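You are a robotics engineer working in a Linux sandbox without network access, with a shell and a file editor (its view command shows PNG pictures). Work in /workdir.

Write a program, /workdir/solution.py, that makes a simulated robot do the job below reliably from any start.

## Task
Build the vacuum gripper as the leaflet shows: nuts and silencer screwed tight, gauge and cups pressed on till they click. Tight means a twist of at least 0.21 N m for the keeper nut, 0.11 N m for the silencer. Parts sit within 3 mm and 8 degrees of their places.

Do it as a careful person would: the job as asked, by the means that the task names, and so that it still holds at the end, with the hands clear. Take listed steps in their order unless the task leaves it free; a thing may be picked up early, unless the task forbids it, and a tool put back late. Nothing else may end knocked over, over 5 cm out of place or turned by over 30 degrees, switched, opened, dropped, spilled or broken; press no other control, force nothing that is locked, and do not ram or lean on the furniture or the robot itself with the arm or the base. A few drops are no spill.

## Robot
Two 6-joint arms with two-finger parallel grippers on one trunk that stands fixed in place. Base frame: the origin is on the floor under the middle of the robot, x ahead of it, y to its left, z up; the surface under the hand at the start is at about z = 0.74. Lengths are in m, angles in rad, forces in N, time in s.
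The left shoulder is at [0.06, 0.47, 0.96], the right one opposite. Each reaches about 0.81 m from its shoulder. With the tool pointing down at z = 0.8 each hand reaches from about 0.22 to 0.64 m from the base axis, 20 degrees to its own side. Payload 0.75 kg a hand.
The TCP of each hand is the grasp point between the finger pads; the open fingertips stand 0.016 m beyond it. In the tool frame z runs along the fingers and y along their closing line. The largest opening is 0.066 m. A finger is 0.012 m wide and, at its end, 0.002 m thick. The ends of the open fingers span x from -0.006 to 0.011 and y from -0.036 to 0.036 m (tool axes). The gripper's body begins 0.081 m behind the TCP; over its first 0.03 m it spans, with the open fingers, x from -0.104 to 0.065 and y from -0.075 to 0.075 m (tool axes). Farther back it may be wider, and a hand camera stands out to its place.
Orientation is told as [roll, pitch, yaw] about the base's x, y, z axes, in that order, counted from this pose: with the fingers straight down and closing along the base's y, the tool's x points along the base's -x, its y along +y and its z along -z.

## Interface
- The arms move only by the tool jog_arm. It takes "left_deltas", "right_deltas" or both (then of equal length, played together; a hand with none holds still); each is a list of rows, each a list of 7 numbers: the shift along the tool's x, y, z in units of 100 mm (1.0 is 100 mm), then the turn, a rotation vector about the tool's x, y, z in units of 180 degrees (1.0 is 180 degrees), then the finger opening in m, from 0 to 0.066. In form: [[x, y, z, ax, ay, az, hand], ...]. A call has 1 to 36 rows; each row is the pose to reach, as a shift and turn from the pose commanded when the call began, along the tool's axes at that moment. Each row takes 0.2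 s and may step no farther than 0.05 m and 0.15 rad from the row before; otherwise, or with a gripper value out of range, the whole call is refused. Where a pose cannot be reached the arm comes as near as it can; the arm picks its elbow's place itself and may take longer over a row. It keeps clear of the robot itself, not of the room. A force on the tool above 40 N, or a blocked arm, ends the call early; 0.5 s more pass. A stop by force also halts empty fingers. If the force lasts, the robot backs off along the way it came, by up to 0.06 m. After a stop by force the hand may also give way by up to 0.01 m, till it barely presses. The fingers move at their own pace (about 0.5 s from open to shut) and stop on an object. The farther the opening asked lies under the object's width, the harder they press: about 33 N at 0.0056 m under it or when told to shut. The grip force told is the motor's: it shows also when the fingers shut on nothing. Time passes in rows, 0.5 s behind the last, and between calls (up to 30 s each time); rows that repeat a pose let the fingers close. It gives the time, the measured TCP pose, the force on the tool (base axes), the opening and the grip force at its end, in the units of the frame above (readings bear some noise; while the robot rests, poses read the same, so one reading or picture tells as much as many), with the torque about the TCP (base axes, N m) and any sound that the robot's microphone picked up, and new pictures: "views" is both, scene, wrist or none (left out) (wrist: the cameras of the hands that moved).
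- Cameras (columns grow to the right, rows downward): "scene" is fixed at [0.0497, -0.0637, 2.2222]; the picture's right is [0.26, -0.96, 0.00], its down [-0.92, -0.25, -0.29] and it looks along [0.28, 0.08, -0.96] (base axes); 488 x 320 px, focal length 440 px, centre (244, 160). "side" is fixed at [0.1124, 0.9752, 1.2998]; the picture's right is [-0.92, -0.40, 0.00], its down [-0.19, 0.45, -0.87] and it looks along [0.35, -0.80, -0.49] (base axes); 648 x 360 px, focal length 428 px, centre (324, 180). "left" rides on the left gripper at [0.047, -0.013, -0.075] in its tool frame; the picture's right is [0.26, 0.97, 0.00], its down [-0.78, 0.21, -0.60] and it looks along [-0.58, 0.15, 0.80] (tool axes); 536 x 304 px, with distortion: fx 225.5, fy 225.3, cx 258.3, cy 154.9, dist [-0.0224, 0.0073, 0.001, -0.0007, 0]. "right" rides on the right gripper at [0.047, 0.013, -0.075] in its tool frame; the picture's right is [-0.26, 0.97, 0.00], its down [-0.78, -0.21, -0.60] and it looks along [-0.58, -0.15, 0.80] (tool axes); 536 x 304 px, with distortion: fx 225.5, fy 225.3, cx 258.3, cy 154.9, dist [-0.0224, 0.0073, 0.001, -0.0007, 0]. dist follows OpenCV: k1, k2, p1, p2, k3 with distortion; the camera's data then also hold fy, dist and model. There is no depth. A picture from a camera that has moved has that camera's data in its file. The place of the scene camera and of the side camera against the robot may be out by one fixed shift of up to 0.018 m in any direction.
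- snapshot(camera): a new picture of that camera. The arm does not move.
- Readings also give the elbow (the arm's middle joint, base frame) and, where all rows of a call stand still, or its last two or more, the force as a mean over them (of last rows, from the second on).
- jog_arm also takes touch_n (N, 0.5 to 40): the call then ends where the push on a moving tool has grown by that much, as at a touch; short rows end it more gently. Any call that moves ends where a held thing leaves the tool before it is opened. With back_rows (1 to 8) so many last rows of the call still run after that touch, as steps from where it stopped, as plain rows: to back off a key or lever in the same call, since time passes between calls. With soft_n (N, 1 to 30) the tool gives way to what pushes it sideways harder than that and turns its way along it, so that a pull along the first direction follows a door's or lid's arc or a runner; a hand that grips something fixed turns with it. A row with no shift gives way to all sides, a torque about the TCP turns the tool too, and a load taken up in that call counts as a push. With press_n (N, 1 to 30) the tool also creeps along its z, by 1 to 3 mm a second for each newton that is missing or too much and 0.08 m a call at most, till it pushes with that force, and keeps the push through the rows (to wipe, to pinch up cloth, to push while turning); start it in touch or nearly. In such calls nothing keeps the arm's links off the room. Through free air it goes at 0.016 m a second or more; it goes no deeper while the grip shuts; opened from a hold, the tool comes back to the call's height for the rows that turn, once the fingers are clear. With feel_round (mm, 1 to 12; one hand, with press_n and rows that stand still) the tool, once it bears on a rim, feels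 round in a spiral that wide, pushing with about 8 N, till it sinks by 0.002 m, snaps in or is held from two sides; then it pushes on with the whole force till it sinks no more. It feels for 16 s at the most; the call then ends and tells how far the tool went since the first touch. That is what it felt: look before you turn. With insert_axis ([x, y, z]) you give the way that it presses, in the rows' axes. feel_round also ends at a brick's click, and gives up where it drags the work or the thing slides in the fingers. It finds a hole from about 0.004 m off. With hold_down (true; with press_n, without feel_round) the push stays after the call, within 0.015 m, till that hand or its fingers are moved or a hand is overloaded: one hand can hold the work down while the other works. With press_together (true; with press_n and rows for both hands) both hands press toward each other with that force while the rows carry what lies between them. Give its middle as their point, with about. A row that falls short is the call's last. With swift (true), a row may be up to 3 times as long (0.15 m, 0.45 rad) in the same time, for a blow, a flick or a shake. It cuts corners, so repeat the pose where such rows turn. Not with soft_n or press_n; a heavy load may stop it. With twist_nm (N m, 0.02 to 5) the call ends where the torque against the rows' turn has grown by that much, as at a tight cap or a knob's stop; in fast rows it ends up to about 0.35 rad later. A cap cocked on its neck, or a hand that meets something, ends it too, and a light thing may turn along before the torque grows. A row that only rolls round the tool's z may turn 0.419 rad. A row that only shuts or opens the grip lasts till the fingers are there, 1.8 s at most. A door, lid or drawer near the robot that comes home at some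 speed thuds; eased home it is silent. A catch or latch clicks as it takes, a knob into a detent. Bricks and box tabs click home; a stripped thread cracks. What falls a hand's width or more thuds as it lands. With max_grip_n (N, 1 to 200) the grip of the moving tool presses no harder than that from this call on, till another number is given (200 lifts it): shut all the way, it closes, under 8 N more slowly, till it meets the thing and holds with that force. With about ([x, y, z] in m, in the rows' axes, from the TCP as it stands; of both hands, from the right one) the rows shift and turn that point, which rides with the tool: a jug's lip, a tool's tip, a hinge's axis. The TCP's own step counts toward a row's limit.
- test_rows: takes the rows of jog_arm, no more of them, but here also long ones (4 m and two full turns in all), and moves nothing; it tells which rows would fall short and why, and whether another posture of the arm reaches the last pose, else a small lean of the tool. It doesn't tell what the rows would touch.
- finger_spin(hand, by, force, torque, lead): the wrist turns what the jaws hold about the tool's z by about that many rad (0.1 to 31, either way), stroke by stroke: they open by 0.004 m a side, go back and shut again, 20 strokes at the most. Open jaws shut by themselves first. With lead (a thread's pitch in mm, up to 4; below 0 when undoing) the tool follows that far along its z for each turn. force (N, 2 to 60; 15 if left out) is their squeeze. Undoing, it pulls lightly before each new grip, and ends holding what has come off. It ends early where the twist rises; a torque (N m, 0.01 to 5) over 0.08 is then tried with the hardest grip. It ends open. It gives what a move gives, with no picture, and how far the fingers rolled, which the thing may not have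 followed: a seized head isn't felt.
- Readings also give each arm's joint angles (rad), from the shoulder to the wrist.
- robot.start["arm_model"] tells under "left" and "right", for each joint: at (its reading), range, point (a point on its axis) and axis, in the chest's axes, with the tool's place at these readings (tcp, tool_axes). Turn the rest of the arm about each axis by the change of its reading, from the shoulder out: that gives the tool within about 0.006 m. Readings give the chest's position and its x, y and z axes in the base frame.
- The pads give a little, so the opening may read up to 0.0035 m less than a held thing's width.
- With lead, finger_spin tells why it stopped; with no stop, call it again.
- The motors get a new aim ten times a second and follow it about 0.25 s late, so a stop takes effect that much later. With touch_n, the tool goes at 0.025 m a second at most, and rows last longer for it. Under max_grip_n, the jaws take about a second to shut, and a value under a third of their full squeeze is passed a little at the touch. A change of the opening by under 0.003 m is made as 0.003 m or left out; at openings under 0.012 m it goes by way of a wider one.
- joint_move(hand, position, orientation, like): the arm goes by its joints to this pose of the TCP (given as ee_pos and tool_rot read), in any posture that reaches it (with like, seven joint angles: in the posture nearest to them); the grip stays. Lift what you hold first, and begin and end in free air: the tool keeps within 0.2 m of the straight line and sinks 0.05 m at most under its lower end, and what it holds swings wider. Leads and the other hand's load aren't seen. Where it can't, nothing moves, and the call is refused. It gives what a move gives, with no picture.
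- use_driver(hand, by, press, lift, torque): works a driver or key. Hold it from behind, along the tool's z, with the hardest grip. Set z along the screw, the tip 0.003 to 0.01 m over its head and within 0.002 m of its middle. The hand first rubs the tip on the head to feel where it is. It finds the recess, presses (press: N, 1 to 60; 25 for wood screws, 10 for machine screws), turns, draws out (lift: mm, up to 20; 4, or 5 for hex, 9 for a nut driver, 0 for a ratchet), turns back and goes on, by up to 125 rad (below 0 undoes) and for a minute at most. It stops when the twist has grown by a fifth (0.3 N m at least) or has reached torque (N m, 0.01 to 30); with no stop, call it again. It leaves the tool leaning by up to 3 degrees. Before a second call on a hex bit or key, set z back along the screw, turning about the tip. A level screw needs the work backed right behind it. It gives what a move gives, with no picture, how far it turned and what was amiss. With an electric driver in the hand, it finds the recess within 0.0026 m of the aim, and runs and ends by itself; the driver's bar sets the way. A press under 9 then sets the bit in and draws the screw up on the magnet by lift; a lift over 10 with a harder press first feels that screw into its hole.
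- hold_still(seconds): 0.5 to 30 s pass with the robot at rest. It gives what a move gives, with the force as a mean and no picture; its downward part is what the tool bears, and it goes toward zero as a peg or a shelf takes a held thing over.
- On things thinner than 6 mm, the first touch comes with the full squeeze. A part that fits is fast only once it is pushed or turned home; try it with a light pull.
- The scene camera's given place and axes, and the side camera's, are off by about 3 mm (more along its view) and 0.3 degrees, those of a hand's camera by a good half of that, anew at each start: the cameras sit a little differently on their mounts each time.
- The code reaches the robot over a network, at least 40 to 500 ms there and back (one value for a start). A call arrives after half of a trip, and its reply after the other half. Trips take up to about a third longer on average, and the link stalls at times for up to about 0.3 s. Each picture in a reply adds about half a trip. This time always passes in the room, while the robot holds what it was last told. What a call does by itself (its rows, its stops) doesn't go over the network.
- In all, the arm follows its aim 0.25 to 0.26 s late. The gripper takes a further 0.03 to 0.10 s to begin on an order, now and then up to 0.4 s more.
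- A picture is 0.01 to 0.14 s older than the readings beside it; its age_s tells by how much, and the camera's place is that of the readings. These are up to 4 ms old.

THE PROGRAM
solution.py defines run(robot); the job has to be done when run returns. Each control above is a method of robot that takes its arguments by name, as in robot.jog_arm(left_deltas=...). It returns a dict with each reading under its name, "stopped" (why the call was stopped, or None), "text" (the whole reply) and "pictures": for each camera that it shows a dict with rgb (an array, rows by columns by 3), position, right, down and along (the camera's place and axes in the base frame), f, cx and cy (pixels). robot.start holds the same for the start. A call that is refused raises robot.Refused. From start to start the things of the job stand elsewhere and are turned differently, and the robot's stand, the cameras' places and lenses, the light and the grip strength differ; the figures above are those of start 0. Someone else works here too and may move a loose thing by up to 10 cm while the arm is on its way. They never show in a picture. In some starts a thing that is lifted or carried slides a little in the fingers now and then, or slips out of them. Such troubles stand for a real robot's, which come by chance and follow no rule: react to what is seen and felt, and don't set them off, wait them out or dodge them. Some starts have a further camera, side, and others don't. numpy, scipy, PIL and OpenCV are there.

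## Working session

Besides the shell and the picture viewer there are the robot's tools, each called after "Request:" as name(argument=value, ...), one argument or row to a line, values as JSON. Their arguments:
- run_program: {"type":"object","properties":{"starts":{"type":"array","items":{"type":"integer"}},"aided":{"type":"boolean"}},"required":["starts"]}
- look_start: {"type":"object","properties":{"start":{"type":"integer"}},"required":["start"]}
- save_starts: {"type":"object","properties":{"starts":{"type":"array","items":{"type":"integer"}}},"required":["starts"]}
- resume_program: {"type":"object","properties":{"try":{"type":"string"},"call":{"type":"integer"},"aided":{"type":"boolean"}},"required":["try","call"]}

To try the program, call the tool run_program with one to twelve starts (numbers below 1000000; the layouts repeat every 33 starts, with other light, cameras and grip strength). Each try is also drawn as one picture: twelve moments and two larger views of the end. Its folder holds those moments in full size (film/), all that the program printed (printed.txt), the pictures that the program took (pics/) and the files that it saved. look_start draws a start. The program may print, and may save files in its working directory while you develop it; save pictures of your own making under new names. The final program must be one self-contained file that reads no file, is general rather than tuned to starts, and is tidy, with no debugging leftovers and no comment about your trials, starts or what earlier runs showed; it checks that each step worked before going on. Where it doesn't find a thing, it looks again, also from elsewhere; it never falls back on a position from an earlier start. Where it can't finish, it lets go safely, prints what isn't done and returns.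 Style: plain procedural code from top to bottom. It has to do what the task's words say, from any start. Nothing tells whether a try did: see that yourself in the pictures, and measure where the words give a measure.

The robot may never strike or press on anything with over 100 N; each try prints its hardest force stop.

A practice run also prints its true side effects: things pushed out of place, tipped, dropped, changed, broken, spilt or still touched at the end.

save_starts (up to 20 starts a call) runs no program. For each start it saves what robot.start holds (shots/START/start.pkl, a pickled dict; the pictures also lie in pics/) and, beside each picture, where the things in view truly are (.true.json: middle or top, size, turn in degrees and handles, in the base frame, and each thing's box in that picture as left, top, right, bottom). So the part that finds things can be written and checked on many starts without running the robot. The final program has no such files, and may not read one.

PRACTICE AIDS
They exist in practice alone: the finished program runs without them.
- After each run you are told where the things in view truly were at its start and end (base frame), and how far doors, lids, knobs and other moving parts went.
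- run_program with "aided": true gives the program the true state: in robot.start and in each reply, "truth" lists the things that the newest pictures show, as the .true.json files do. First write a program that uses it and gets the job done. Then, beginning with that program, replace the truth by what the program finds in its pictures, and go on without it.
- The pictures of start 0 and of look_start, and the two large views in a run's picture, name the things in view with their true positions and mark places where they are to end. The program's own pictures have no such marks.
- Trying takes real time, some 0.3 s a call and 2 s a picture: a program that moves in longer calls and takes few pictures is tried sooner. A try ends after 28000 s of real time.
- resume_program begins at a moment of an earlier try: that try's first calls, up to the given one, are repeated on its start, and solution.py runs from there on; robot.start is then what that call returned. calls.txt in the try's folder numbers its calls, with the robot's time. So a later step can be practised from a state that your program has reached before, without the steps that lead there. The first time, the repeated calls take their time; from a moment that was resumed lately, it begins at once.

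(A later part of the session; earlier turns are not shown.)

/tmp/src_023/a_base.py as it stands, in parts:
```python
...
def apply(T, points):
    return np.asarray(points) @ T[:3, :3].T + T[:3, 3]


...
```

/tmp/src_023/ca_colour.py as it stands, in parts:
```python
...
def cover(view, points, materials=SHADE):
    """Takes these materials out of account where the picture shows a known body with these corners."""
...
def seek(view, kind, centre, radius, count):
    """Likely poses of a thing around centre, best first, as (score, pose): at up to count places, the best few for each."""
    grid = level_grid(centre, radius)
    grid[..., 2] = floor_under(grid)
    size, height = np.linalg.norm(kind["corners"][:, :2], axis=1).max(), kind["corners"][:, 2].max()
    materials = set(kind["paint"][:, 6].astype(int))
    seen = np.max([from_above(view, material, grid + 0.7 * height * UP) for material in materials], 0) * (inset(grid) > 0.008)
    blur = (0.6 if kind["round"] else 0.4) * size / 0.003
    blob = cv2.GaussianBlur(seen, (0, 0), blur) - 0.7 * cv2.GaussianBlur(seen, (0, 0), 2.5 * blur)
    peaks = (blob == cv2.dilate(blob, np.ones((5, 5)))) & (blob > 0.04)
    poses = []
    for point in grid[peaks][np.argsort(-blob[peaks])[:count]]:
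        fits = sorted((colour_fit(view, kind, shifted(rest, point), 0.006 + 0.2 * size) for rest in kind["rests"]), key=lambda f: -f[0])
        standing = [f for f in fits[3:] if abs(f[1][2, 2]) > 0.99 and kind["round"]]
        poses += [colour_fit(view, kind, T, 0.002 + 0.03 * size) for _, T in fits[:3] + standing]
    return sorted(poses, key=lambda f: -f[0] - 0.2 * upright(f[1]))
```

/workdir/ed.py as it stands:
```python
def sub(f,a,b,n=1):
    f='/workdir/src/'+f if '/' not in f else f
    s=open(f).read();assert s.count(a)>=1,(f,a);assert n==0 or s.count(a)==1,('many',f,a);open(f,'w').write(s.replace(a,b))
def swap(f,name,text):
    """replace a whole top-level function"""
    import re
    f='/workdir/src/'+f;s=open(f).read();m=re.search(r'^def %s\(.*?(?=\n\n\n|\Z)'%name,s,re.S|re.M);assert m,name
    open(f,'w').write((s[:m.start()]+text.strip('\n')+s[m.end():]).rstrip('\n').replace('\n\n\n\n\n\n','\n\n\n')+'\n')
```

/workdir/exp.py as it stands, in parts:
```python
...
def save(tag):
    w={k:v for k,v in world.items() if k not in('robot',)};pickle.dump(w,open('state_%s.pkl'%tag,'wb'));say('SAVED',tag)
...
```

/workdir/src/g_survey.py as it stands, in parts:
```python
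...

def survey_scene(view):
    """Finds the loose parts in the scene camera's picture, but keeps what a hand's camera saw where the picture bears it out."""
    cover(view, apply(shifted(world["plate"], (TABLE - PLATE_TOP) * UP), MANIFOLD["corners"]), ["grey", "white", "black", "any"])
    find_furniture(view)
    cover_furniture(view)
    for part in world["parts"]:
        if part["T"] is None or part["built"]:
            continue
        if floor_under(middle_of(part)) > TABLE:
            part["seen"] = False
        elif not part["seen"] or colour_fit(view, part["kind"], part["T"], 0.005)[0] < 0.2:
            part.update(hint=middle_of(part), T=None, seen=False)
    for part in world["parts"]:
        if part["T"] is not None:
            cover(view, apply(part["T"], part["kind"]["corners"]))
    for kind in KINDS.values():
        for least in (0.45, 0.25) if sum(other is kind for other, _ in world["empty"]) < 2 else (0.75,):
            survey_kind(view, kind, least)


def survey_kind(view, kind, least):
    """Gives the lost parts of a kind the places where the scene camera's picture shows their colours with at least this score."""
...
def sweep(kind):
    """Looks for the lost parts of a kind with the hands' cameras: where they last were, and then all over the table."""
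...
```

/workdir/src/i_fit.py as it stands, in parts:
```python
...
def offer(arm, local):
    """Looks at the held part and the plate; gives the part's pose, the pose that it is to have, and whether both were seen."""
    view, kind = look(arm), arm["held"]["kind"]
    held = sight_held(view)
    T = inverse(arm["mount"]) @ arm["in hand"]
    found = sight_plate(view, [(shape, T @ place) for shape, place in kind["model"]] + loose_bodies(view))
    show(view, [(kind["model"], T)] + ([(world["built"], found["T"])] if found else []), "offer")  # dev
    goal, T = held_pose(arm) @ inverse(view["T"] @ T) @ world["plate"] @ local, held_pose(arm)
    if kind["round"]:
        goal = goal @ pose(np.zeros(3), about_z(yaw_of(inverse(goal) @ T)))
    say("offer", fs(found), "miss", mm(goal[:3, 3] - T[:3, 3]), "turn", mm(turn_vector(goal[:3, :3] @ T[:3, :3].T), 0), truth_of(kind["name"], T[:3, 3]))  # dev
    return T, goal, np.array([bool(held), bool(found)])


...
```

```bash
cd /workdir && cat src/f_plan.py
```

```text
# ------------------------------------------------------ keeping the hand clear

GRIP = np.array([0.0025, 0.0, 0.007])
TRAVEL = 0.92
PARK = np.array([-1.2, -0.45, 2.0, 0.0, 1.59, 0.0])
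LEANS = np.radians(np.arange(0, 46, 5))


def box_skin(x0, x1, y0, y1, z0, z1):
    """Points about 11 mm apart on a box's sides and front, given in mm."""
    axes = [np.linspace(a, b, int(abs(b - a) / 11) + 2) for a, b in ((x0, x1), (y0, y1), (z0, z1))]
    x, y, z = (grid.ravel() for grid in np.meshgrid(*axes))
    return np.column_stack([x, y, z])[(x == x0) | (x == x1) | (y == y0) | (y == y1) | (z == z1)] / 1000


def finger_skin():
    rings = []
    for z in range(16, -76, -9):
        low, high = np.interp(-z, [-16, 40, 75], [-3, -18, -25]), np.interp(-z, [-16, 40, 60], [8, 24, 34])
        rings.append(box_skin(low, high, 0, np.interp(-z, [-16, 40, 60], [3, 20, 32]), z, z + 1e-3))
    skin = np.vstack(rings)
    return np.unique(skin.round(4), axis=0)


FINGER = finger_skin()
BODY = np.vstack([box_skin(-30, 30, -75, 75, -111, -81), box_skin(-104, -30, -26, 26, -125, -81),
                  box_skin(30, 59, -28, 28, -81, -69), box_skin(30, 65, -28, 28, -105, -81), box_skin(-35, 35, -40, 40, -170, -111)])


def hand_skin(opening):
    finger = FINGER + [0, opening / 2, 0]
    return np.vstack([finger, finger * [1, -1, 1], BODY])


def block(T, half_x, half_y, radius, top):
    """An upright box with rounded corners: its middle, the way it is turned, its half sizes and its top."""
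    return [T[0, 3], T[1, 3], *unit(T[:2, 0]), half_x, half_y, radius, top]


def part_blocks(part):
    T, kind, doubt = part["T"], part["kind"], 0.0 if part["built"] else 0.001 if part["seen"] else 0.003
    if upright(T):
        return [block(T, 0, half, radius + doubt, T[2, 3] + top) for half, radius, top in kind["steps"]]
    middle, (half, radius, _) = apply(T, UP * kind["height"] / 2), kind["steps"][0]
    return [block(pose(middle), 0, 0, math.hypot(half + radius, kind["height"] / 2) + doubt, middle[2] + radius)]


def fixed_blocks():
    """The table, the plate and the furniture."""
    plate = world["plate"]
    rows = [block(plate, 2, 2, 0, TABLE - 0.002), block(plate, 0.062, 0.145, 0, plate[2, 3]), block(plate, 0.081, 0.167, 0, TABLE + 0.032),
            block(plate @ at_mm(0, -118), 0, 0, 0.0125, plate[2, 3] + 0.0055), block(plate @ at_mm(0, 118), 0, 0, 0.008, plate[2, 3] + 0.013)]
    return rows + [block(plate @ at_mm(x, y), 0, 0, 0.005, plate[2, 3] + 0.021) for x, y in STUDS] + world["furniture"]


def blocks(skip=None):
    """All that the hand has to keep clear of, but for the part skip."""
    return np.array(fixed_blocks() + [row for part in world["parts"] if part is not skip and part["T"] is not None for row in part_blocks(part)])


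def gaps(points, rows):
    """Each point's distance from each block."""
    x, y, c, s, half_x, half_y, radius, top = rows.T
    dx, dy = points[:, :1] - x, points[:, 1:2] - y
    u, v = abs(c * dx + s * dy) - half_x, abs(c * dy - s * dx) - half_y
    side = np.hypot(np.maximum(u, 0), np.maximum(v, 0)) + np.minimum(np.maximum(u, v), 0) - radius
    over = points[:, 2:] - top
    return np.hypot(np.maximum(side, 0), np.maximum(over, 0)) + np.minimum(np.maximum(side, over), 0)


def clearance(T, skin, rows):
    """The least distance of the points skin, carried by T, from the blocks; fingertips may come close to what is under them."""
    points = apply(T, skin)
    rows = rows[gaps(T[None, :3, 3], rows)[0] < 0.24]
    low = points[:, 2] < rows[:, 7].max(initial=0) + 0.05
    if not low.any():
        return 0.05
    leave = 0.008 * np.outer(skin[low, 2] > -0.012, rows[:, 7] < T[2, 3] - 0.008)
    return min(0.05, (gaps(points[low], rows) + leave).min())


def strain(arm, T):
    """How awkward the posture is that gives the tool's pose T; infinite where it is out of bounds."""
    q = solve(arm, T)
    if q is None or not (0.48 < q[2] < 2.8 and 0.2 < q[4] < 2.1 and abs(q[3]) < 1.4 and abs(q[5]) < 2.7 and q[1] - arm["offsets"][1] < 1.228):
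        return math.inf
    edge = max(0.0, 0.62 - q[2], q[1] - 1.13, 0.32 - q[4])
    return 2 * max(0.0, 1.0 - q[2]) + 12 * edge + 0.4 * q[3] ** 2 + 0.05 * q[5] ** 2 + max(0.0, 0.6 - q[4])


def bearing(arm, point):
    return math.atan2(point[1] - arm["shoulder"][1], point[0] - arm["shoulder"][0])


def tip_drop(lean):
    """How far the fingertips reach below the point of grip, with a little to spare."""
    return 0.009 * math.cos(lean) + 0.0075 * abs(math.sin(lean)) + 0.001


def grip_at(point, lean):
    R = hand_axes(math.pi / 2, lean)
    return inverse(pose(point - R @ GRIP, R))


def grips_of(kind):
    """The ways in which the hand can hold an upright part, as (cost, the part's pose in the tool's frame)."""
    return [(lean ** 2 - 25 * along, grip_at([0, along, max(kind["hold"], tip_drop(lean))], lean))
            for along in ((0.0,) if kind["round"] else (0.0, -0.02, -0.038)) for lean in LEANS]


def top_grips(kind):
    """Grips by the very top of a part, which will do to fetch it from where the hand cannot come lower."""
    return [(cost + lean ** 2, grip_at([0, 0, min(kind["height"], 0.04) + over], lean)) for cost, over in ((1.0, 0.001), (3.0, 0.004))
            for lean in np.radians([*range(0, 35, 5), *np.arange(35, 56, 2.5)]) if kind["round"]]


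def side_grips(kind):
    """The ways in which the hand can hold a part that lies, or that it is to lay down or turn over: across it, or by its ends."""
    if not kind["round"]:
        return grips_of(kind)
    grips, hold = [], min(kind["hold"], kind["height"] - 0.005)
    for lean in np.radians([35, 40, 45, 50, 55, 70, 90, 110, 125, 130, 135, 140, 145, 160, 180]):
        over = max(0.0, tip_drop(lean - math.pi / 2) - kind["width"] / 2)
        along = min(hold, kind["height"] - tip_drop(math.pi - lean)) if lean > 2 else hold
        along = kind["height"] / 2 if kind["even"] and abs(math.cos(lean)) < 0.5 else along
        grips += [(0.0, grip_at([0, -side * over, along], side * lean)) for side in (1, -1)]
    endwise = inverse(pose(kind["height"] / 2 * UP, np.eye(3)[:, [2, 0, 1]]))
    return grips + [(1.0, grip_at([0, 0, max(0.0, tip_drop(lean) - kind["width"] / 2)], lean) @ endwise) for lean in np.radians(np.arange(-50, 51, 10))]


def by_its_ends(grip):
    return abs(grip[1, 2]) > 0.7


def span(kind, grip):
    """How wide a part is between the fingers."""
    return kind["height"] if by_its_ends(grip) else kind["width"]


def alike(arm, kind, T):
    """The frames that give the same part as T does, with their x level."""
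    if not kind["round"]:
        return [T, T @ pose(np.zeros(3), about_z(math.pi))]
    if abs(T[2, 2]) > 0.95:
        stand = np.eye(3) if T[2, 2] > 0 else DOWN
        return [pose(T[:3, 3], about_z(bearing(arm, T[:3, 3]) + a) @ stand) for a in np.radians(np.arange(-270, 90, 10))]
    x = unit(np.cross(UP, T[:3, 2]))
    frames = [pose(T[:3, 3], np.column_stack([s * x, np.cross(T[:3, 2], s * x), T[:3, 2]])) for s in (1, -1)]
    return frames + [frame @ pose(kind["height"] * UP, DOWN) for frame in frames if kind["even"]]


def stance_cost(arm, T, skin, rows, rise):
    """The cost of bringing the hand down by rise to T."""
    cost = max(strain(arm, T), strain(arm, shifted(T, rise * UP)))
    gap = clearance(T, skin, rows) + world["leeway"] if cost < math.inf else 0
    return cost + (0.008 / gap) ** 2 if gap > 0.002 else math.inf


def stances(arm, kind, T, grips, margin, rows, wanted=None, rise=0.05):
    """For each grip that can hold a part at T, by its number, the least cost and the part's frame that goes with it."""
    frames, best = alike(arm, kind, T), {}
    if np.linalg.norm(T[:2, 3] - arm["shoulder"][:2]) > 0.8:
        return best
    for number in range(len(grips)) if wanted is None else wanted:
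        grip = grips[number][1]
        skin, tools = hand_skin(min(OPEN, span(kind, grip) + margin)), [frame @ inverse(grip) for frame in frames]
        for least, k in sorted((strain(arm, tool), k) for k, tool in enumerate(tools) if tool[2, 2] < -0.5):
            if least + 0.1 < best.get(number, (math.inf,))[0]:
                cost = stance_cost(arm, tools[k], skin, rows, rise)
                if cost < best.get(number, (math.inf,))[0]:
                    best[number] = cost, frames[k]
    return best


def best_carry(arm, grips, gets, puts):
    """The cheapest way to take a part by one of gets and set it down by one of puts."""
    carries = [{"cost": grips[n][0] + gets[n][0] + puts[n][0], "arm": arm, "grip": grips[n][1], "from": gets[n][1], "to": puts[n][1]}
               for n in gets if n in puts]
    return min(carries, key=lambda carry: carry["cost"], default={"cost": math.inf})


def cheapest(plans):
    return min((plan for plan in plans if plan["cost"] < math.inf), key=lambda plan: plan["cost"], default=None)


def free_spots(part, arms, count):
    """Places on the table, well apart, where the part can stand free and these arms reach it."""
    x, y = np.meshgrid(np.arange(0.22, 0.68, 0.02), np.arange(-0.5, 0.51, 0.02))
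    points = np.column_stack([x.ravel(), y.ravel(), np.full(x.size, TABLE + 0.003)])
    half, radius, _ = part["kind"]["steps"].max(0)
    rows, spots = blocks(part)[1:], []
    far = np.max([np.linalg.norm(points[:, :2] - arm["shoulder"][:2], axis=1) for arm in arms], 0)
    for yaw in np.radians([0, 25, -25, 50, -50, 90] if half else [0]):
        way = half * about_z(yaw)[:, 1]
        room = np.min([np.minimum(gaps(points + s * way, rows).min(1), inset(points + s * way) + 0.005)
                       for s in np.linspace(-1, 1, 7 if half else 1)], 0) - radius
        cost = 0.04 / np.maximum(room, 1e-4) + 25 * np.maximum(0, far - 0.57) + 2 * abs(far - 0.45)
        spots += [(cost[k], pose(points[k] - 0.003 * UP, about_z(yaw))) for k in np.flatnonzero((room > 0.012) & (far < 0.75))]
    chosen = []
    for _, T in sorted(spots, key=lambda spot: spot[0]):
        if len(chosen) < count and all(np.linalg.norm(T[:3, 3] - S[:3, 3]) > 0.045 or abs(T[1, 0] - S[1, 0]) > 0.1 for S in chosen):
            chosen.append(T)
    return chosen


def arc_of(arm, kind, seat, grip, rows):
    """The widest turn that the hand can give a part on its seat with this grip, and the part's frame where it begins."""
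    skin, frames = hand_skin(kind["width"] + 0.016), alike(arm, kind, seat)[::-1]
    best, run = (0.0, None), 0
    for k, frame in enumerate(frames):
        tool = frame @ inverse(grip)
        q = solve(arm, tool)
        free = strain(arm, tool) < math.inf and q[2] > 0.66 and q[4] > 0.45 and solve(arm, shifted(tool, 0.05 * UP)) is not None
        run = run + 1 if free and clearance(tool, skin, rows) > 0.005 else 0
        if run > 2 and (run - 1) * math.radians(10) > best[0]:
            best = (run - 1) * math.radians(10), frames[k + 1 - run]
    return min(best[0], 3.8), best[1]


def seat_stances(arm, kind, seat, grips, rows):
    """As stances, for a part that is brought to its seat; one with a thread needs room to turn."""
    if kind["joint"] != "thread":
        return stances(arm, kind, seat, grips, 0.008, rows, rise=kind["entry"] + 0.025)
    arcs = [arc_of(arm, kind, seat, grip, rows) for _, grip in grips]
    return {number: (1.0 / arc, frame) for number, (arc, frame) in enumerate(arcs) if arc}


def least_cost(grips, options):
    return min((cost + grips[n][0] for n, (cost, _) in options.items()), default=math.inf)


def plan_part(loose, seat):
    """Of these upright parts, the one that is best brought to seat, and its first carry: to the seat, or to a place on the way."""
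    kind, arms = loose[0]["kind"], world["arms"]
    grips, plans = grips_of(kind) + top_grips(kind), []
    puts = [seat_stances(arm, kind, seat, grips_of(kind), blocks(loose[0] if len(loose) == 1 else None)) for arm in arms]
    gets = [[stances(arm, kind, part["T"], grips, 0.02, blocks(part)) for arm in arms] for part in loose]
    for part, own in zip(loose, gets):
        plans += [dict(best_carry(arm, grips, get, put), part=part, final=True) for arm, get, put in zip(arms, own, puts)]
    if min(plan["cost"] for plan in plans) > 3.0:
        pairs = [(least_cost(grips, get) + least_cost(grips, put), k, i, j)
                 for k, own in enumerate(gets) for i, get in enumerate(own) for j, put in enumerate(puts)]
        for cost, k, i, j in sorted(pairs)[:2]:
            part, rows = loose[k], blocks(loose[k])
            for spot in free_spots(part, [arms[i], arms[j]], 8 if kind["round"] else 24) if cost < math.inf else ():
                second = best_carry(arms[j], grips, stances(arms[j], kind, spot, grips, 0.02, rows, puts[j]), puts[j])
                if second["cost"] < math.inf:
                    first = best_carry(arms[i], grips, gets[k][i], stances(arms[i], kind, spot, grips, 0.012, rows, gets[k][i]))
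                    plans.append(dict(first, cost=first["cost"] + second["cost"] + 1.0, part=part, final=False))
    return cheapest(plans)


def reach_cost(kind, T, rows):
    """The cost of the easiest way to take an upright part."""
    grips = grips_of(kind) + top_grips(kind)
    return min(least_cost(grips, stances(arm, kind, T, grips, 0.02, rows)) for arm in world["arms"])


def plan_aside(part, later):
    """A carry that takes an upright part to a free place, where it is within easy reach also past the blocks later."""
    kind, rows = part["kind"], blocks(part)
    grips, plans = grips_of(kind) + top_grips(kind), []
    for arm in world["arms"]:
        gets = stances(arm, kind, part["T"], grips, 0.02, rows)
        for spot in free_spots(part, [arm], 6) if gets else ():
            carry = best_carry(arm, grips, gets, stances(arm, kind, spot, grips, 0.012, rows, gets))
            if np.linalg.norm((spot - part["T"])[:2, 3]) > 0.05 and carry["cost"] < math.inf:
                plans.append(dict(carry, cost=carry["cost"] + reach_cost(kind, spot, np.vstack([rows, later])), part=part, final=False))
    return cheapest(plans)


def plan_nearer(part):
    """A short carry toward a shoulder, for an upright part at the edge of reach."""
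    kind, rows = part["kind"], blocks(part)
    grips, plans = grips_of(kind) + top_grips(kind), []
    for arm in world["arms"]:
        gets = stances(arm, kind, part["T"], grips, 0.02, rows)
        steps = [d * about_z(bearing(arm, part["T"][:3, 3]) + a)[:, 0] for d in (0.03, 0.06, 0.1) for a in (-0.6, 0, 0.6)]
        for spot in [shifted(part["T"], -step) for step in steps] if gets else ():
            if gaps(apply(spot, kind["corners"]), rows[1:]).min() > 0.01 and inset(spot[:3, 3]) > 0.03:
                carry = best_carry(arm, grips, gets, stances(arm, kind, spot, grips, 0.012, rows, gets))
                plans.append(dict(carry, cost=carry["cost"] + 2 * reach_cost(kind, spot, rows), part=part, final=False))
    return cheapest(plans)


def towed(T, shift):
    """The poses of a bar that is drawn by shift at the hole in its +y end, while the rest of it trails."""
    hook, along, poses = apply(T, HOLE), T[:3, 1], []
    for _ in range(12):
        hook, along = hook + shift / 12, unit(0.114 * along + shift / 12)
        poses.append(pose(hook - HOLE[1] * along, about_z(math.atan2(-along[0], along[1]))))
    return poses


def plan_towing(part):
    """A way to draw a bar that the hand cannot grip to where it can, with the shut fingers hooked in one of its holes."""
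    kind, rows, skin, tows = part["kind"], blocks(part), hand_skin(0.0), []
    spine = np.linspace([0, -0.075, 0.005], [0, 0.075, 0.005], 7)
    grips = [(lean ** 2, grip_at([0, -0.004 * math.sin(lean), tip_drop(lean) + 0.002], lean)) for lean in LEANS[:8]]
    least = min(0.03, gaps(apply(part["T"], spine), rows[1:]).min() - 0.002)
    for T in alike(None, kind, part["T"]):
        for arm in world["arms"]:
            hooks = stances(arm, {"round": True, "width": 0.0}, pose(apply(T, HOLE)), grips, 0.0, rows)
            for shift in [d * about_z(a)[:, 0] for d in (0.05, 0.09, 0.14) for a in np.radians(np.arange(0, 360, 22.5))] if hooks else ():
                way = towed(T, shift)
                points = np.vstack([apply(B, spine) for B in way])
                if gaps(points, rows[1:]).min() > least and inset(apply(way[-1], spine)).min() > 0:
                    tools = [(grips[n][0] + cost, frame @ inverse(grips[n][1])) for n, (cost, frame) in hooks.items()]
                    cost, tool = min(((cost + max(stance_cost(arm, shifted(tool, s * shift), skin, rows, 0.03) for s in (0.33, 0.67, 1)), tool)
                                      for cost, tool in tools), key=lambda option: option[0])
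                    if cost < math.inf:
                        cost += 2 * reach_cost(kind, way[-1], rows) + 10 * np.linalg.norm(shift)
                        tows.append({"cost": cost, "arm": arm, "part": part, "grip": inverse(tool) @ T, "from": T, "to": way[-1], "tow": shift})
    return cheapest(tows)


def plan_clearing(part):
    """A carry that takes away one of the loose things that stand close round a part."""
    others = [other for other in world["parts"] if other is not part and not other["built"] and other["T"] is not None and upright(other["T"])]
    near = sorted((gaps(middle_of(part)[None], np.array(part_blocks(other))).min(), k) for k, other in enumerate(others))
    return next(filter(None, (plan_aside(others[k], part_blocks(part)) for gap, k in near if gap < 0.1)), None)


def plan_ahead():
    """A carry that fetches a part from behind the plate, where what is to be built would bar the way to it."""
    later, fixed = [], fixed_blocks()
    for name, places in STEPS:
        kind = KINDS[name]
        later += [row for x, y in places for row in part_blocks({"kind": kind, "T": world["plate"] @ at_mm(x, y, kind["seat"]), "built": True})]
        for part in loose_parts(kind):
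            if part["T"] is None or not upright(part["T"]) or np.linalg.norm(part.get("judged", UP) - part["T"][:3, 3]) < 0.008:
                continue
            if 0 < gaps(part["T"][None, :3, 3], np.array(fixed[1:2]))[0, 0] < 0.16:
                cost = reach_cost(kind, part["T"], np.array(fixed + later))
                carry = plan_aside(part, later) if cost > 3.5 and cost > reach_cost(kind, part["T"], np.array(fixed)) + 1 else None
                if carry:
                    return carry
            part["judged"] = part["T"][:3, 3].copy()
    return None


def plan_righting(part):
    """A carry that stands a fallen part up, or else lays it down so that the next carry can, or at least brings it to a free place."""
    kind, rows = part["kind"], blocks(part)
    grips, plans = side_grips(kind), []
    lying = [rest for rest in kind["rests"] if abs(rest[2, 2]) < 0.15][:18]
    same = [nudged(part["T"], np.array([*-middle_of(part)[:2], -floor_under(middle_of(part)), 0, 0, a]), middle_of(part)) for a in np.arange(0, 6.2, 0.785)]
    for arm in world["arms"]:
        gets = stances(arm, kind, part["T"], grips, 0.016, rows)
        for spot in free_spots(part, [arm], 4) if gets else ():
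            puts = stances(arm, kind, spot, grips, 0.012, rows)
            plans.append(best_carry(arm, grips, gets, puts))
            for T in [shifted(rest, spot[:3, 3]) for rest in lying + same] if plans[-1]["cost"] > 5 else ():
                between = stances(arm, kind, T, grips, 0.016, rows)
                first, second = best_carry(arm, grips, gets, between), best_carry(arm, grips, between, puts)
                far = np.linalg.norm((T - part["T"])[:2, 3]) > 0.06
                plans.append(dict(first, cost=first["cost"] + min(second["cost"], 20.0 if far else math.inf) + 2.0))
    return cheapest([dict(plan, part=part, final=False) for plan in plans])


def raised(arm, T, height, back=0.0):
    """Joint angles for T lifted to height, drawn toward the shoulder by back, or by more where reach asks for it."""
    inward = unit((arm["shoulder"] - T[:3, 3]) * [1, 1, 0])
    for draw in np.arange(back, back + 0.1, 0.005):
        q = solve(arm, shifted(T, draw * inward + UP * max(0.0, height - T[2, 3])))
        if q is not None and q[2] > 0.46:
            return q
    return solve(arm, T)


def travel(arm, goal):
    """Up from where the hand is, across clear of everything, and down to the joint angles goal."""
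    if goal is None:
        raise Trouble("a place is out of reach")
    here, there, rows = hand_pose(arm), forward(arm, goal), blocks(arm["held"])
    skin = hand_skin(max(arm["grip"], arm["opening"]))[::2]
    if arm["held"]:
        skin = np.vstack([skin, apply(arm["in hand"], arm["held"]["kind"]["corners"][::2]), apply(arm["in hand"], arm["held"]["kind"]["paint"][::4, :3])])
    wanted = min([0.025] + [clearance(forward(arm, raised(arm, T, TRAVEL)), skin, rows) - 0.002 for T in (here, there)])
    routes = []
    for height, back in ((TRAVEL - 0.05, 0), (TRAVEL, 0), (TRAVEL, 0.05), (TRAVEL + 0.04, 0.05), (TRAVEL + 0.04, 0.12), (TRAVEL + 0.09, 0.2)):
        level = min(height, TRAVEL)
        corners = [raised(arm, here, level), raised(arm, here, height, back), raised(arm, there, height, back), raised(arm, there, level)]
        way = np.vstack([np.linspace(a, b, int(abs(a - b).max() / 0.05) + 2) for a, b in zip(corners, corners[1:])])
        routes.append((min(clearance(forward(arm, q), skin, rows) for q in way) - 0.008 * (height < TRAVEL), level, corners))
        if routes[-1][0] > wanted:
            break
    _, level, corners = max(routes, key=lambda route: route[0])
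    rising = [raised(arm, here, z) for z in np.arange(here[2, 3] + 0.025, level, 0.025)]
    sinking = [raised(arm, there, z) for z in np.arange(there[2, 3] + 0.025, level, 0.025)]
    return move(arm, rising + corners + sinking[::-1] + [goal])


def parked(arm):
    return abs(arm["q"] + arm["offsets"] - PARK).max() < 0.2


def make_way(arm=None):
    """Parks all arms but this one."""
    for other in world["arms"]:
        if other is not arm and not parked(other):
            travel(other, PARK)
```

```bash
cd /workdir && cat sv.py | head -30; cat rc.py | head -30; for s in 220 229; do grep -E "scene stem" runs/028_start$s/notes.txt | head -8 | cut -c1-100; ls runs/028_start$s/pics | grep scene | grep png | tr '\n' ' '; done; grep -E "scene stem|GONE|TROUBLE|DROPPED" runs/028_start219/notes.txt | tail -22 | cut -c1-100
```

```text
"""offline scene survey on logged parked pictures: python sv.py RUN [starts]"""
from dev import *
import geo,sys,mont,time,glob,re
core.say=lambda *a:None
def survey_of(run,s):
    world.clear();L=load(run,s);st=L[0]['r'];e=[e for e in L if e['call']=='snapshot' and 'scene' in e['r']['pictures']][0]
    world.update(built=list(PLATE),arms=[make_arm(h,st) for h in('left','right')],empty=[],handled=set(),leeway=0.0)
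    world['parts']=[dict(kind=k,T=None,seen=False,built=False) for k in KINDS.values() for _ in range(k['count'])]
    v=make_view('scene',e['r']['pictures']['scene']);find_table(v);P=find_plate(v)
    if P is None: return v,None,None
    v['T']=shifted(v['T'],UP*(PLATE_TOP-P[2,3]));P[2,3]=PLATE_TOP;world['plate']=P;survey_scene(v)
    return v,P,e['r'].get('truth') or geo.truth(s%33)
def picture(v):
    im=cv2.resize(v['rgb'].astype(np.uint8)[...,::-1],None,fx=2,fy=2,interpolation=cv2.INTER_CUBIC);px=lambda P:np.rint((pixels(v,apply(inverse(v['T']),P))+0.5)*2-0.5).astype(np.int32)
    cv2.polylines(im,[px(np.column_stack([world['table'],np.full(len(world['table']),TABLE)]))],True,(255,255,0))
    for pts,m in world['covers']: cv2.polylines(im,[cv2.convexHull(px(pts))],True,(255,0,255))
    for u in px(apply(world['plate'],[(0,-0.118,0)])): cv2.circle(im,tuple(u),9,(0,255,0))
    for p in world['parts']:
        if p['T'] is not None:
            h=cv2.convexHull(px(apply(p['T'],p['kind']['corners'])));cv2.polylines(im,[h],True,(0,255,255));cv2.putText(im,p['kind']['name'][:3],tuple(h[:,0].max(0)),0,0.4,(255,255,255))
    return im
def starts(run): return sorted(int(re.search(r'start(\d+)',f)[1]) for f in glob.glob('/workdir/runs/%s_start*'%run))
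if __name__=='__main__':
 for run in sys.argv[1].split(','):
  for s in list(map(int,sys.argv[2:])) or starts(run):
    t=time.time();v,P,tr=survey_of(run,s)
    if P is None: print(s,'NO PLATE');continue
    cv2.imwrite('v/s%d.jpg'%s,picture(v));E=[];out=[]
    for x in tr:
        if x['name'] not in NAMES: continue
"""offline recognise test on logged wrist pictures"""
from sv import *
import copy
core.show=lambda *a:None
def restore(L,k):
    e=L[k];world['plate']=e['plate'];world['parts']=[dict(kind=KINDS[n],T=None if T is None else T.copy(),seen=sn,built=b,fast=f) for n,T,sn,b,f in e['parts']]
    world['built']=list(PLATE)+[(sh,inverse(e['plate'])@p['T']@pl) for p in world['parts'] if p['built'] for sh,pl in p['kind']['model']]
    j=k
    while 'left_joint angles' not in L[j]['r']: j-=1
    world['heard']='';world['felt wrong']=[];note_reply(L[j]['r'])
    for a in world['arms']:
        s=e['arms'][a['name']];a.update(offsets=s['offsets'],mount=s['mount'],command=s['command'],way=s['way'],held=None)
    cam=e['kw']['camera'];arm=[a for a in world['arms'] if a['name']==cam][0]
    class R:
        def snapshot(s,camera): return e['r']
    world['robot']=R();return look(arm)
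def cases(run,s):
    out=[];prev=''
    lines=open('/workdir/runs/%s_start%d/notes.txt'%(run,s)).read().split('\n')
    for a,b in zip(lines,lines[1:]):
        if ' PLAN ' in a and ' part ' in b: out.append((int(re.search(r'#(\d+)',b)[1])-1,b.split('part ')[1].split()[0],np.array(re.search(r'from \[(.*?)\]',a)[1].split(),float)/1000))
    return out
if __name__=='__main__':
  run=sys.argv[1];rng=np.random.default_rng(0)
  for s in map(int,sys.argv[2:]):
    survey_of(run,s);L=load(run,s);res=[]
    for k,name,p in cases(run,s)[::2]+([(768,'silencer',np.array([0.787,0.364,0.74]))] if (run,s)==('023',125) else []):
        v=restore(L,k);part=min([q for q in world['parts'] if q['kind']['name']==name and q['T'] is not None],key=lambda q:np.linalg.norm(q['T'][:3,3]-p))
        ref=sight_part(v,part,[part['T']],0.006);part['T']=shifted(part['T'],rng.normal(size=3)*[.01,.01,0]);t=time.time()
        ok=recognise(v,part,middle_of(part),0.04)
  10/13 #4 scene stem 0.92 [562 57 740] 1.0
  10/13 #4 scene stem 0.79 [311 -60 740] 1.0
  10/13 #4 scene stem 0.89 [192 56 769] -0.5
  10/13 #4 scene stem 0.84 [179 -162 755] -0.1
  57/73 #24 scene stem 0.92 [555 56 740] 1.0
  57/73 #24 scene stem 0.81 [304 -61 740] 1.0
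  57/73 #24 scene stem 0.88 [186 59 769] -0.5
  57/73 #24 scene stem 0.85 [184 -156 769] -0.5
000_scene.png 004_scene.png 030_scene.png 123_scene.png 378_scene.png 493_scene.png 508_scene.png 509_scene.png 510_scene.png   10/15 #4 scene stem 0.95 [550 13 740] 1.0
  10/15 #4 scene stem 0.92 [360 420 740] 1.0
  10/15 #4 scene stem 0.80 [335 496 740] 1.0
  10/15 #4 scene stem 0.83 [184 -95 755] -0.1
  59/87 #24 scene stem 0.89 [360 414 740] 1.0
  59/87 #24 scene stem 0.81 [337 488 740] 1.0
  59/87 #24 scene stem 0.66 [183 -462 740] 1.0
  59/87 #24 scene stem 0.85 [184 -107 769] -0.5
000_scene.png 004_scene.png 030_scene.png 093_scene.png 324_scene.png 420_scene.png 431_scene.png 432_scene.png 433_scene.png   58/78 #24 scene stem 0.95 [570 488 740] 1.0
  58/78 #24 scene stem 0.94 [266 195 740] 1.0
  58/78 #24 scene stem 0.93 [395 519 740] 1.0
 182/308 #108 scene stem 0.99 [450 316 740] 1.0
 182/308 #108 scene stem 0.95 [570 488 740] 1.0
 182/308 #108 scene stem 0.94 [266 195 740] 1.0
 182/308 #108 scene stem 0.93 [395 519 740] 1.0
 413/772 #318 scene stem 0.99 [450 316 740] 1.0
 413/772 #318 scene stem 0.98 [570 488 740] 1.0
 413/772 #318 scene stem 0.94 [266 195 740] 1.0
 413/772 #318 scene stem 0.93 [395 519 740] 1.0
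 459/845 #352 TROUBLE the stem slipped
 461/847 #353 DROPPED [597.1 318.7 838.6]
 467/855 #356 scene stem 0.99 [450 316 740] 1.0
 467/855 #356 scene stem 0.94 [266 195 740] 1.0
 467/855 #356 scene stem 0.79 [563 420 740] 1.0
 474/869 #358 TROUBLE the stem is not as it was seen
 482/879 #361 scene stem 0.99 [450 316 740] 1.0
 482/879 #361 scene stem 0.94 [266 195 740] 1.0
 555/998 #414 TROUBLE no stem is found that can be taken
 562/1009 #417 TROUBLE no stem is found that can be taken
 562/1012 #418 TROUBLE no stem is found that can be taken
```

```bash
cd /workdir && python sv.py 028 220 229 2>&1 | cut -c1-250; python -c "
from PIL import Image
a=[Image.open('v/s%d.jpg'%s) for s in (220,229)]
W=Image.new('RGB',(a[0].width,a[0].height*2))
for k,i in enumerate(a): W.paste(i,(0,k*i.height))
W.save('v/a.png')"
```

```text
220 3.3s [439 -48] yaw -0.1 furn 16 err 3.3 low lying stem stem lost miss:stem(hid) miss:stem(hid)
229 3.2s [433 57] yaw -0.1 furn 16 err 3.1 low lying nut nut stem lost miss:stem(hid) miss:bar(hid) miss:nut(hid)
```

View /workdir/v/a.png

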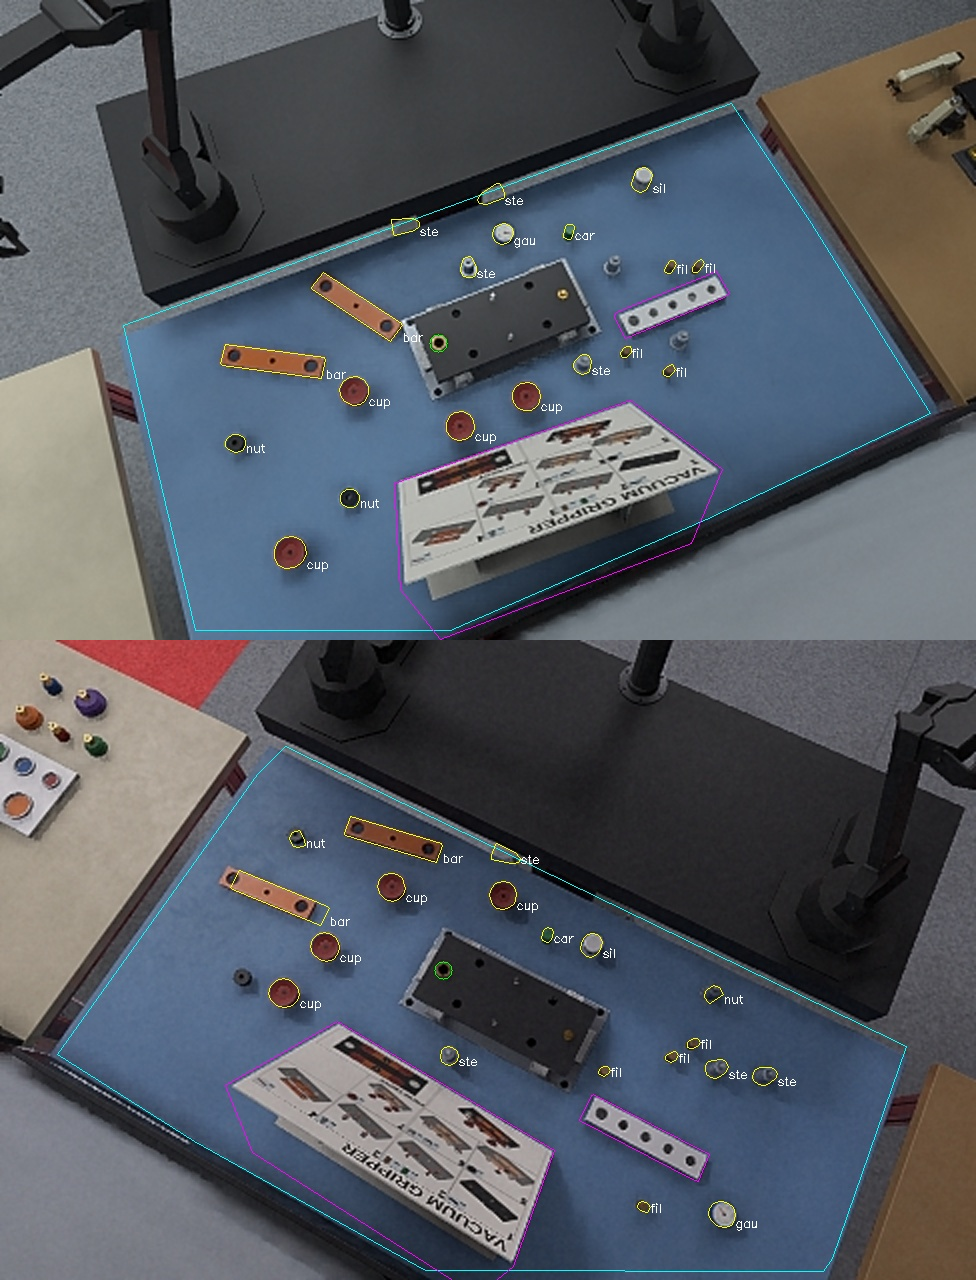

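```bash
cd /workdir && sed -n 30,45p sv.py; (python sv.py 026,027 > /tmp/sv_a0.txt 2>&1 &  python sv.py 025,028 > /tmp/sv_a1.txt 2>&1; wait); cat /tmp/sv_a0.txt /tmp/sv_a1.txt | sed -e 's/[0-9.]*s \[.*furn 16//' | awk '{print}' | grep -E "miss|lying [a-z]+ .*lost|lost [a-z]" | grep -vE "lying lost *$" | cut -c1-120
```

```text
        if x['name'] not in NAMES: continue
        C=[p for p in world['parts'] if p['T'] is not None and p['kind']['name']==NAMES[x['name']]]
        d=[middle_of(p)[:2]-x['centre'][:2] for p in C];k=np.argmin([np.linalg.norm(a) for a in d]) if C else None
        if k is None or np.linalg.norm(d[k])>0.03: out.append('miss:%s%s'%(NAMES[x['name']],'' if 'box' in x else '(hid)'))
        else:
            E.append(d[k])
            if upright(C[k]['T'])!=(x['tilt']<10): out.append('tilt:'+NAMES[x['name']])
    E=np.array(E);E-=np.median(E,0)
    print(s,'%.1fs'%(time.time()-t),mm(P[:2,3],0),'yaw %.1f'%math.degrees(yaw_of(P)),'furn',len(world['furniture']),'err %.1f'%(1000*np.linalg.norm(E,axis=1).max()),'low',*['%s%.2f'%(p['kind']['name'][:3],p['score']) for p in world['parts'] if p['T'] is not None and p['score']<0.45],'lying',*[p['kind']['name'] for p in world['parts'] if p['T'] is not None and not upright(p['T'])],'lost',*[p['kind']['name'] for p in world['parts'] if p['T'] is None],*out)
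177  err 4.9 low lying lost miss:stem(hid)
182  err 5.9 low lying lost tilt:filter
179  err 3.3 low lying nut lost tilt:nut
186  err 4.2 low lying stem lost miss:stem(hid)
142  err 3.6 low lying lost miss:bar(hid)
149  err 5.6 low lying lost tilt:filter
150  err 10.0 low lying lost tilt:filter
220  err 3.3 low lying stem stem lost miss:stem(hid) miss:stem(hid)
229  err 3.1 low lying nut nut stem lost miss:stem(hid) miss:bar(hid) miss:nut(hid)
235  err 3.7 low lying nut lost miss:bar(hid)
240  err 5.9 low lying nut nut lost tilt:nut
```

```bash
cd /workdir && python - <<'E'
from ed import *
sub('ca_colour.py','''    blur = (0.6 if kind["round"] else 0.4) * size / 0.003
''','''    if kind["round"]:
        strips = cv2.morphologyEx(cv2.dilate(seen, np.ones((3, 3))), cv2.MORPH_OPEN, np.ones((41, 1)), borderValue=0)
        seen = np.maximum(seen - 1.5 * strips, 0)
    blur = (0.6 if kind["round"] else 0.4) * size / 0.003
''')
sub('g_survey.py','''    for kind in KINDS.values():
        for least in (0.45, 0.25) if sum(other is kind for other, _ in world["empty"]) < 2 else (0.75,):
            survey_kind(view, kind, least)
''','''    for kind in KINDS.values():
        for least in (0.45, 0.25) if sum(other is kind for other, _ in world["empty"]) < 2 else ():
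            survey_kind(view, kind, least)
''')
sub('g_survey.py','''    survey_scene(view)
    sweep(kind)
''','''    survey_scene(view)
    sweep(kind)
    survey_kind(view, kind, 0.45)
''')
E
python build.py; (python sv.py 026,027 > /tmp/sv_b0.txt 2>&1 &  python sv.py 025,028 > /tmp/sv_b1.txt 2>&1; wait); cat /tmp/sv_b0.txt /tmp/sv_b1.txt | sed -e 's/[0-9.]*s \[.*furn 16//' | grep -vE "low lying lost *$" | cut -c1-120
```

```text
177  err 4.9 low lying lost miss:stem(hid)
182  err 5.9 low lying lost tilt:filter
179  err 3.3 low lying nut lost tilt:nut
142  err 3.3 low lying lost miss:bar(hid)
149  err 5.6 low lying lost tilt:filter
150  err 10.0 low lying lost tilt:filter
229  err 3.1 low lying nut nut lost miss:stem(hid) miss:bar(hid) miss:nut(hid)
235  err 3.7 low lying nut lost miss:bar(hid)
240  err 5.9 low lying nut nut lost tilt:nut
```

```bash
cd /workdir && python - <<'E'
from ed import *
sub('g_survey.py','''    for part in world["parts"]:
        if part["T"] is not None:
            cover(view, apply(part["T"], part["kind"]["corners"]))
    for kind in KINDS.values():''','''    cover_parts(view)
    for kind in KINDS.values():''')
sub('g_survey.py','''def survey_scene(view):''','''def cover_parts(view):
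    for part in world["parts"]:
        if part["T"] is not None:
            cover(view, apply(part["T"], part["kind"]["corners"]))


def survey_scene(view):''')
sub('g_survey.py','''    sweep(kind)
    survey_kind''','''    sweep(kind)
    cover_parts(view)
    survey_kind''')
E
cat runs/028_*/notes.txt | grep -E "PULL" | awk '{printf "%s|%s>%s  ", $4,$6,$8} END{print ""}'; grep -B8 -A3 "limit at 40" runs/028_start23[25]/notes.txt | cut -d/ -f3- | sed 's/notes.txt//' | cut -c1-150; grep -A42 "stem is not as it was" runs/028_start219/notes.txt | grep -v " scene " | cut -c1-130 | head -40
```

```text
4.2|19.6>21.4  0.8|17.9>19.7  -0.8|5.5>5.6  -0.1|19.9>19.9  2.4|19.0>20.2  -0.8|5.2>5.2  2.7|18.6>20.6  -0.5|20.4>20.4  5.5|6.8>11.6  0.2|4.9>4.9  -0.1|19.1>19.2  0.4|18.7>19.1  -0.2|5.4>5.4  0.6|18.7>18.9  0.3|20.8>20.8  0.3|4.5>4.8  1.3|19.8>19.9  0.6|19.7>19.8  0.1|7.2>7.3  0.6|18.0>18.3  -0.0|18.4>18.6  1.1|6.8>7.1  2.0|19.7>19.9  0.3|18.5>18.6  1.1|4.8>5.1  1.9|20.2>21.1  -0.5|20.3>20.4  0.4|7.3>7.2  0.0|19.6>20.0  0.6|19.3>19.8  2.3|3.6>6.5  
- 194/330 #125 press 19.9 h 1.3 d [-1.6 0.4 -0][2 4 -0] F [2.0, -2.0, 23.0] M [0.24, 0.26, -0.03] op 0.0 
- 196/333 #126 press 19.4 h -1.3 d [-2.3 0.7 -0][5 9 -0] F [-9.0, 4.0, 21.0] M [-0.05, -0.09, -0.02] op 0.0 
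- 196/336 #127 press 19.2 h -2.0 d [-1.8 0.5 -0][7 12 -0] F [-10.0, 4.0, 26.0] M [0.11, 0.3, 0.04] op 0.0 
- 197/340 #128 press 21.1 h -1.9 d [-1.7 0.4 -0][7 13 -0] F [-20.0, 9.0, 27.0] M [0.05, -0.07, 0.0] op 0.0 
- 198/343 #129 press 25.7 h -1.9 d [-1.7 0.4 -0][7 13 -0] F [-15.0, 8.0, 32.0] M [0.07, 0.01, -0.01] op 0.0 
- 199/347 #130 press 27.0 h -1.6 d [-1.4 0.3 -0][7 12 -0] F [-11.0, 6.0, 36.0] M [0.2, 0.32, -0.03] op 0.0 
- 202/355 #131 sway
- 202/355 #131 press 27.0 h -1.6 d [-1.5 0.3 -0][8 15 -0] F [-1.0, -2.0, 22.0] M [0.23, 0.27, 0.02] op 0.0 
: 203/359 #132 STOP stopped in row 1 (left hand): the force on the tool passed its limit at 40 N (the readings are from after the stop); the commanded
: 203/359 #132 press 27.0 h -1.0 d [-1.3 0.2 -0][8 15 -0] F [-2.0, 2.0, 0.0] M [-0.09, -0.11, 0.0] op 0.0 stopped in row 1 (left hand): the force on t
- 203/359 #132 TOP -1.0 False
- 206/366 #135   part filter m0.69 n41 s0 c0.60 up1.00
- 206/366 #135 SEATED filter [0.4 0.1 -0.3] TRUE [526 220] foot 772.0 tilt 1 yaw -152.0
--
- 233/402 #117 press 15.5 h -0.9 d [0.1 0.1 0][3 4 0] F [-5.0, 6.0, 16.0] M [-0.28, -0.15, 0.03] op 0.0 
- 234/404 #118 press 19.5 h -1.5 d [-0.2 -0.3 0][6 0 0] F [8.0, -10.0, 23.0] M [0.06, 0.05, -0.01] op 0.0 
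- 236/407 #119 press 21.4 h -2.2 d [-0.2 -0.1 0][1 5 0] F [1.0, -4.0, 25.0] M [-0.3, -0.26, 0.02] op 0.0 
- 237/409 #120 press 23.2 h -2.2 d [-0 0 0][2 4 -0] F [2.0, -3.0, 25.0] M [-0.33, -0.32, 0.02] op 0.0 
- 238/412 #121 press 27.0 h -2.1 d [-0.7 -0.7 0][4 0 -3] F [7.0, -11.0, 28.0] M [-0.43, -0.36, 0.02] op 0.0 
- 241/419 #122 sway
- 241/419 #122 press 27.0 h -1.6 d [-3.1 3.5 0.1][17 14 -4] F [9.0, -13.0, 16.0] M [0.1, -0.01, -0.04] op 0.0 
- 242/421 #123 press 27.0 h -2.6 d [-2.3 3.4 0.1][27 16 -4] F [-13.0, 17.0, 30.0] M [-0.1, -0.03, -0.04] op 0.0 
: 243/423 #124 STOP stopped in row 1 (left hand): the force on the tool passed its limit at 40 N (the readings are from after the stop); the commanded
: 243/423 #124 press 27.0 h -0.9 d [-1 3.6 0.1][22 16 3] F [3.0, -4.0, 1.0] M [0.16, 0.08, -0.05] op 0.0 stopped in row 1 (left hand): the force on th
- 243/423 #124 TOP -0.9 False
- 246/429 #127   part cartridge m0.84 n55 s0 c0.46 up1.00
- 246/429 #127 SEATED cartridge [0.2 -0.2 -0.2] TRUE [485 -118] foot 772.0 tilt 0 yaw 49.0
 474/869 #358 TROUBLE the stem is not as it was seen
 482/880 #361 PLAN stem [40 -70] left True 0.99 lean 30 from [266 195 740] to [475 -21 787]
 494/893 #364   part stem m0.87 n131 s0 c0.32 up1.00
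 494/893 #364 approach stem miss [-2.2 -1 -46.5] turn 13.0 off [0.3 0.1 0.3]
 496/897 #366   part stem m0.81 n184 s1 c0.25 up1.00
 496/897 #366 approach stem miss [0.7 0.8 -17.1] turn 12.0 off [-0.1 0.6 0.2]
 498/899 #368   part stem m0.80 n191 s0 c0.11 up1.00
 498/899 #368 approach stem miss [0.3 0.6 -0.4] turn 8.0 off [-0.1 0.3 0.5]
 500/901 #369 closed 20.5
 501/904 #371   held m0.85 n150 s3 | m0.85 n150 s3 |  [0.1 0.9 -0.2][-5 -1 3]
 508/914 #373   held m0.88 n154 s0 | m0.88 n154 s0 |  [0 -0 -0][-0 -1 0]
 508/914 #373 offer m0.76 n132 s0 miss [-0.7 -0.5 -38.2] turn [2 7 0] TRUE [475 -20] foot 824.0 tilt 0 yaw -162.0
 510/918 #375   held m0.83 n147 s0 | m0.83 n147 s0 |  [0 -0 -0.1][-0 -1 0]
 510/918 #375 offer m0.74 n139 s1 miss [-0.9 0.6 -24.5] turn [4 5 0] TRUE [476 -21] foot 811.0 tilt 0 yaw -162.0
 512/922 #377   held m0.85 n151 s0 | m0.85 n151 s0 |  [0 -0 0.1][0 -0 -0]
 512/922 #377 offer m0.74 n152 s1 miss [0.2 0.3 -20.2] turn [5 7 -0] TRUE [475 -20] foot 806.0 tilt 0 yaw -162.0
 514/926 #378 entered 10.0 10.7 F [3.0, -3.0, 3.0] M [0.08, 0.07, 0.02] op 20.5 
 515/929 #379 entered 2.0 2.0 F [3.0, -3.0, 3.0] M [0.13, 0.07, -0.01] op 20.5 
 516/931 #380 press 3.0 h 0.9 d [0.6 -0.2 -0][-2 -7 0] F [0.0, 0.0, 3.0] M [-0.06, 0.04, -0.02] op 20.5 
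 517/933 #381 press 4.5 h -0.5 d [-0.1 -0 -0][-1 -2 -0] F [0.0, -0.0, 5.0] M [-0.24, -0.29, -0.06] op 20.5 
 521/942 #385   part stem m0.87 n178 s0 c0.73 up1.00
 521/942 #385 SEATED stem [0.1 -0.2 -0.1] TRUE [475 -20] foot 786.0 tilt 0 yaw -162.0
 521/942 #385 BUILT stem [40 -70]
 521/943 #385 PLAN stem [-40 70] left True 0.28 lean 0 from [450 316 740] to [395 119 787]
 526/947 #387   part stem m0.76 n129 s1 c0.96 up1.00
 526/947 #387 approach stem miss [2.9 4.1 -47.1] turn 7.0 off [2.1 2.3 -0.1]
 529/951 #389   part stem m0.75 n152 s0 c0.96 up1.00
 529/951 #389 approach stem miss [0 -0.8 -17.8] turn 9.0 off [2.4 2.3 0.7]
 531/954 #391   part stem m0.77 n169 s0 c0.91 up1.00
 531/954 #391 approach stem miss [-0.2 -0.4 -1.1] turn 12.0 off [2.1 2.6 0.6]
 532/956 #392 closed 20.5
 534/959 #394   held m0.67 n85 s2 | m0.72 n90 s1 |  [0.2 0.5 0][4 1 -0]
```

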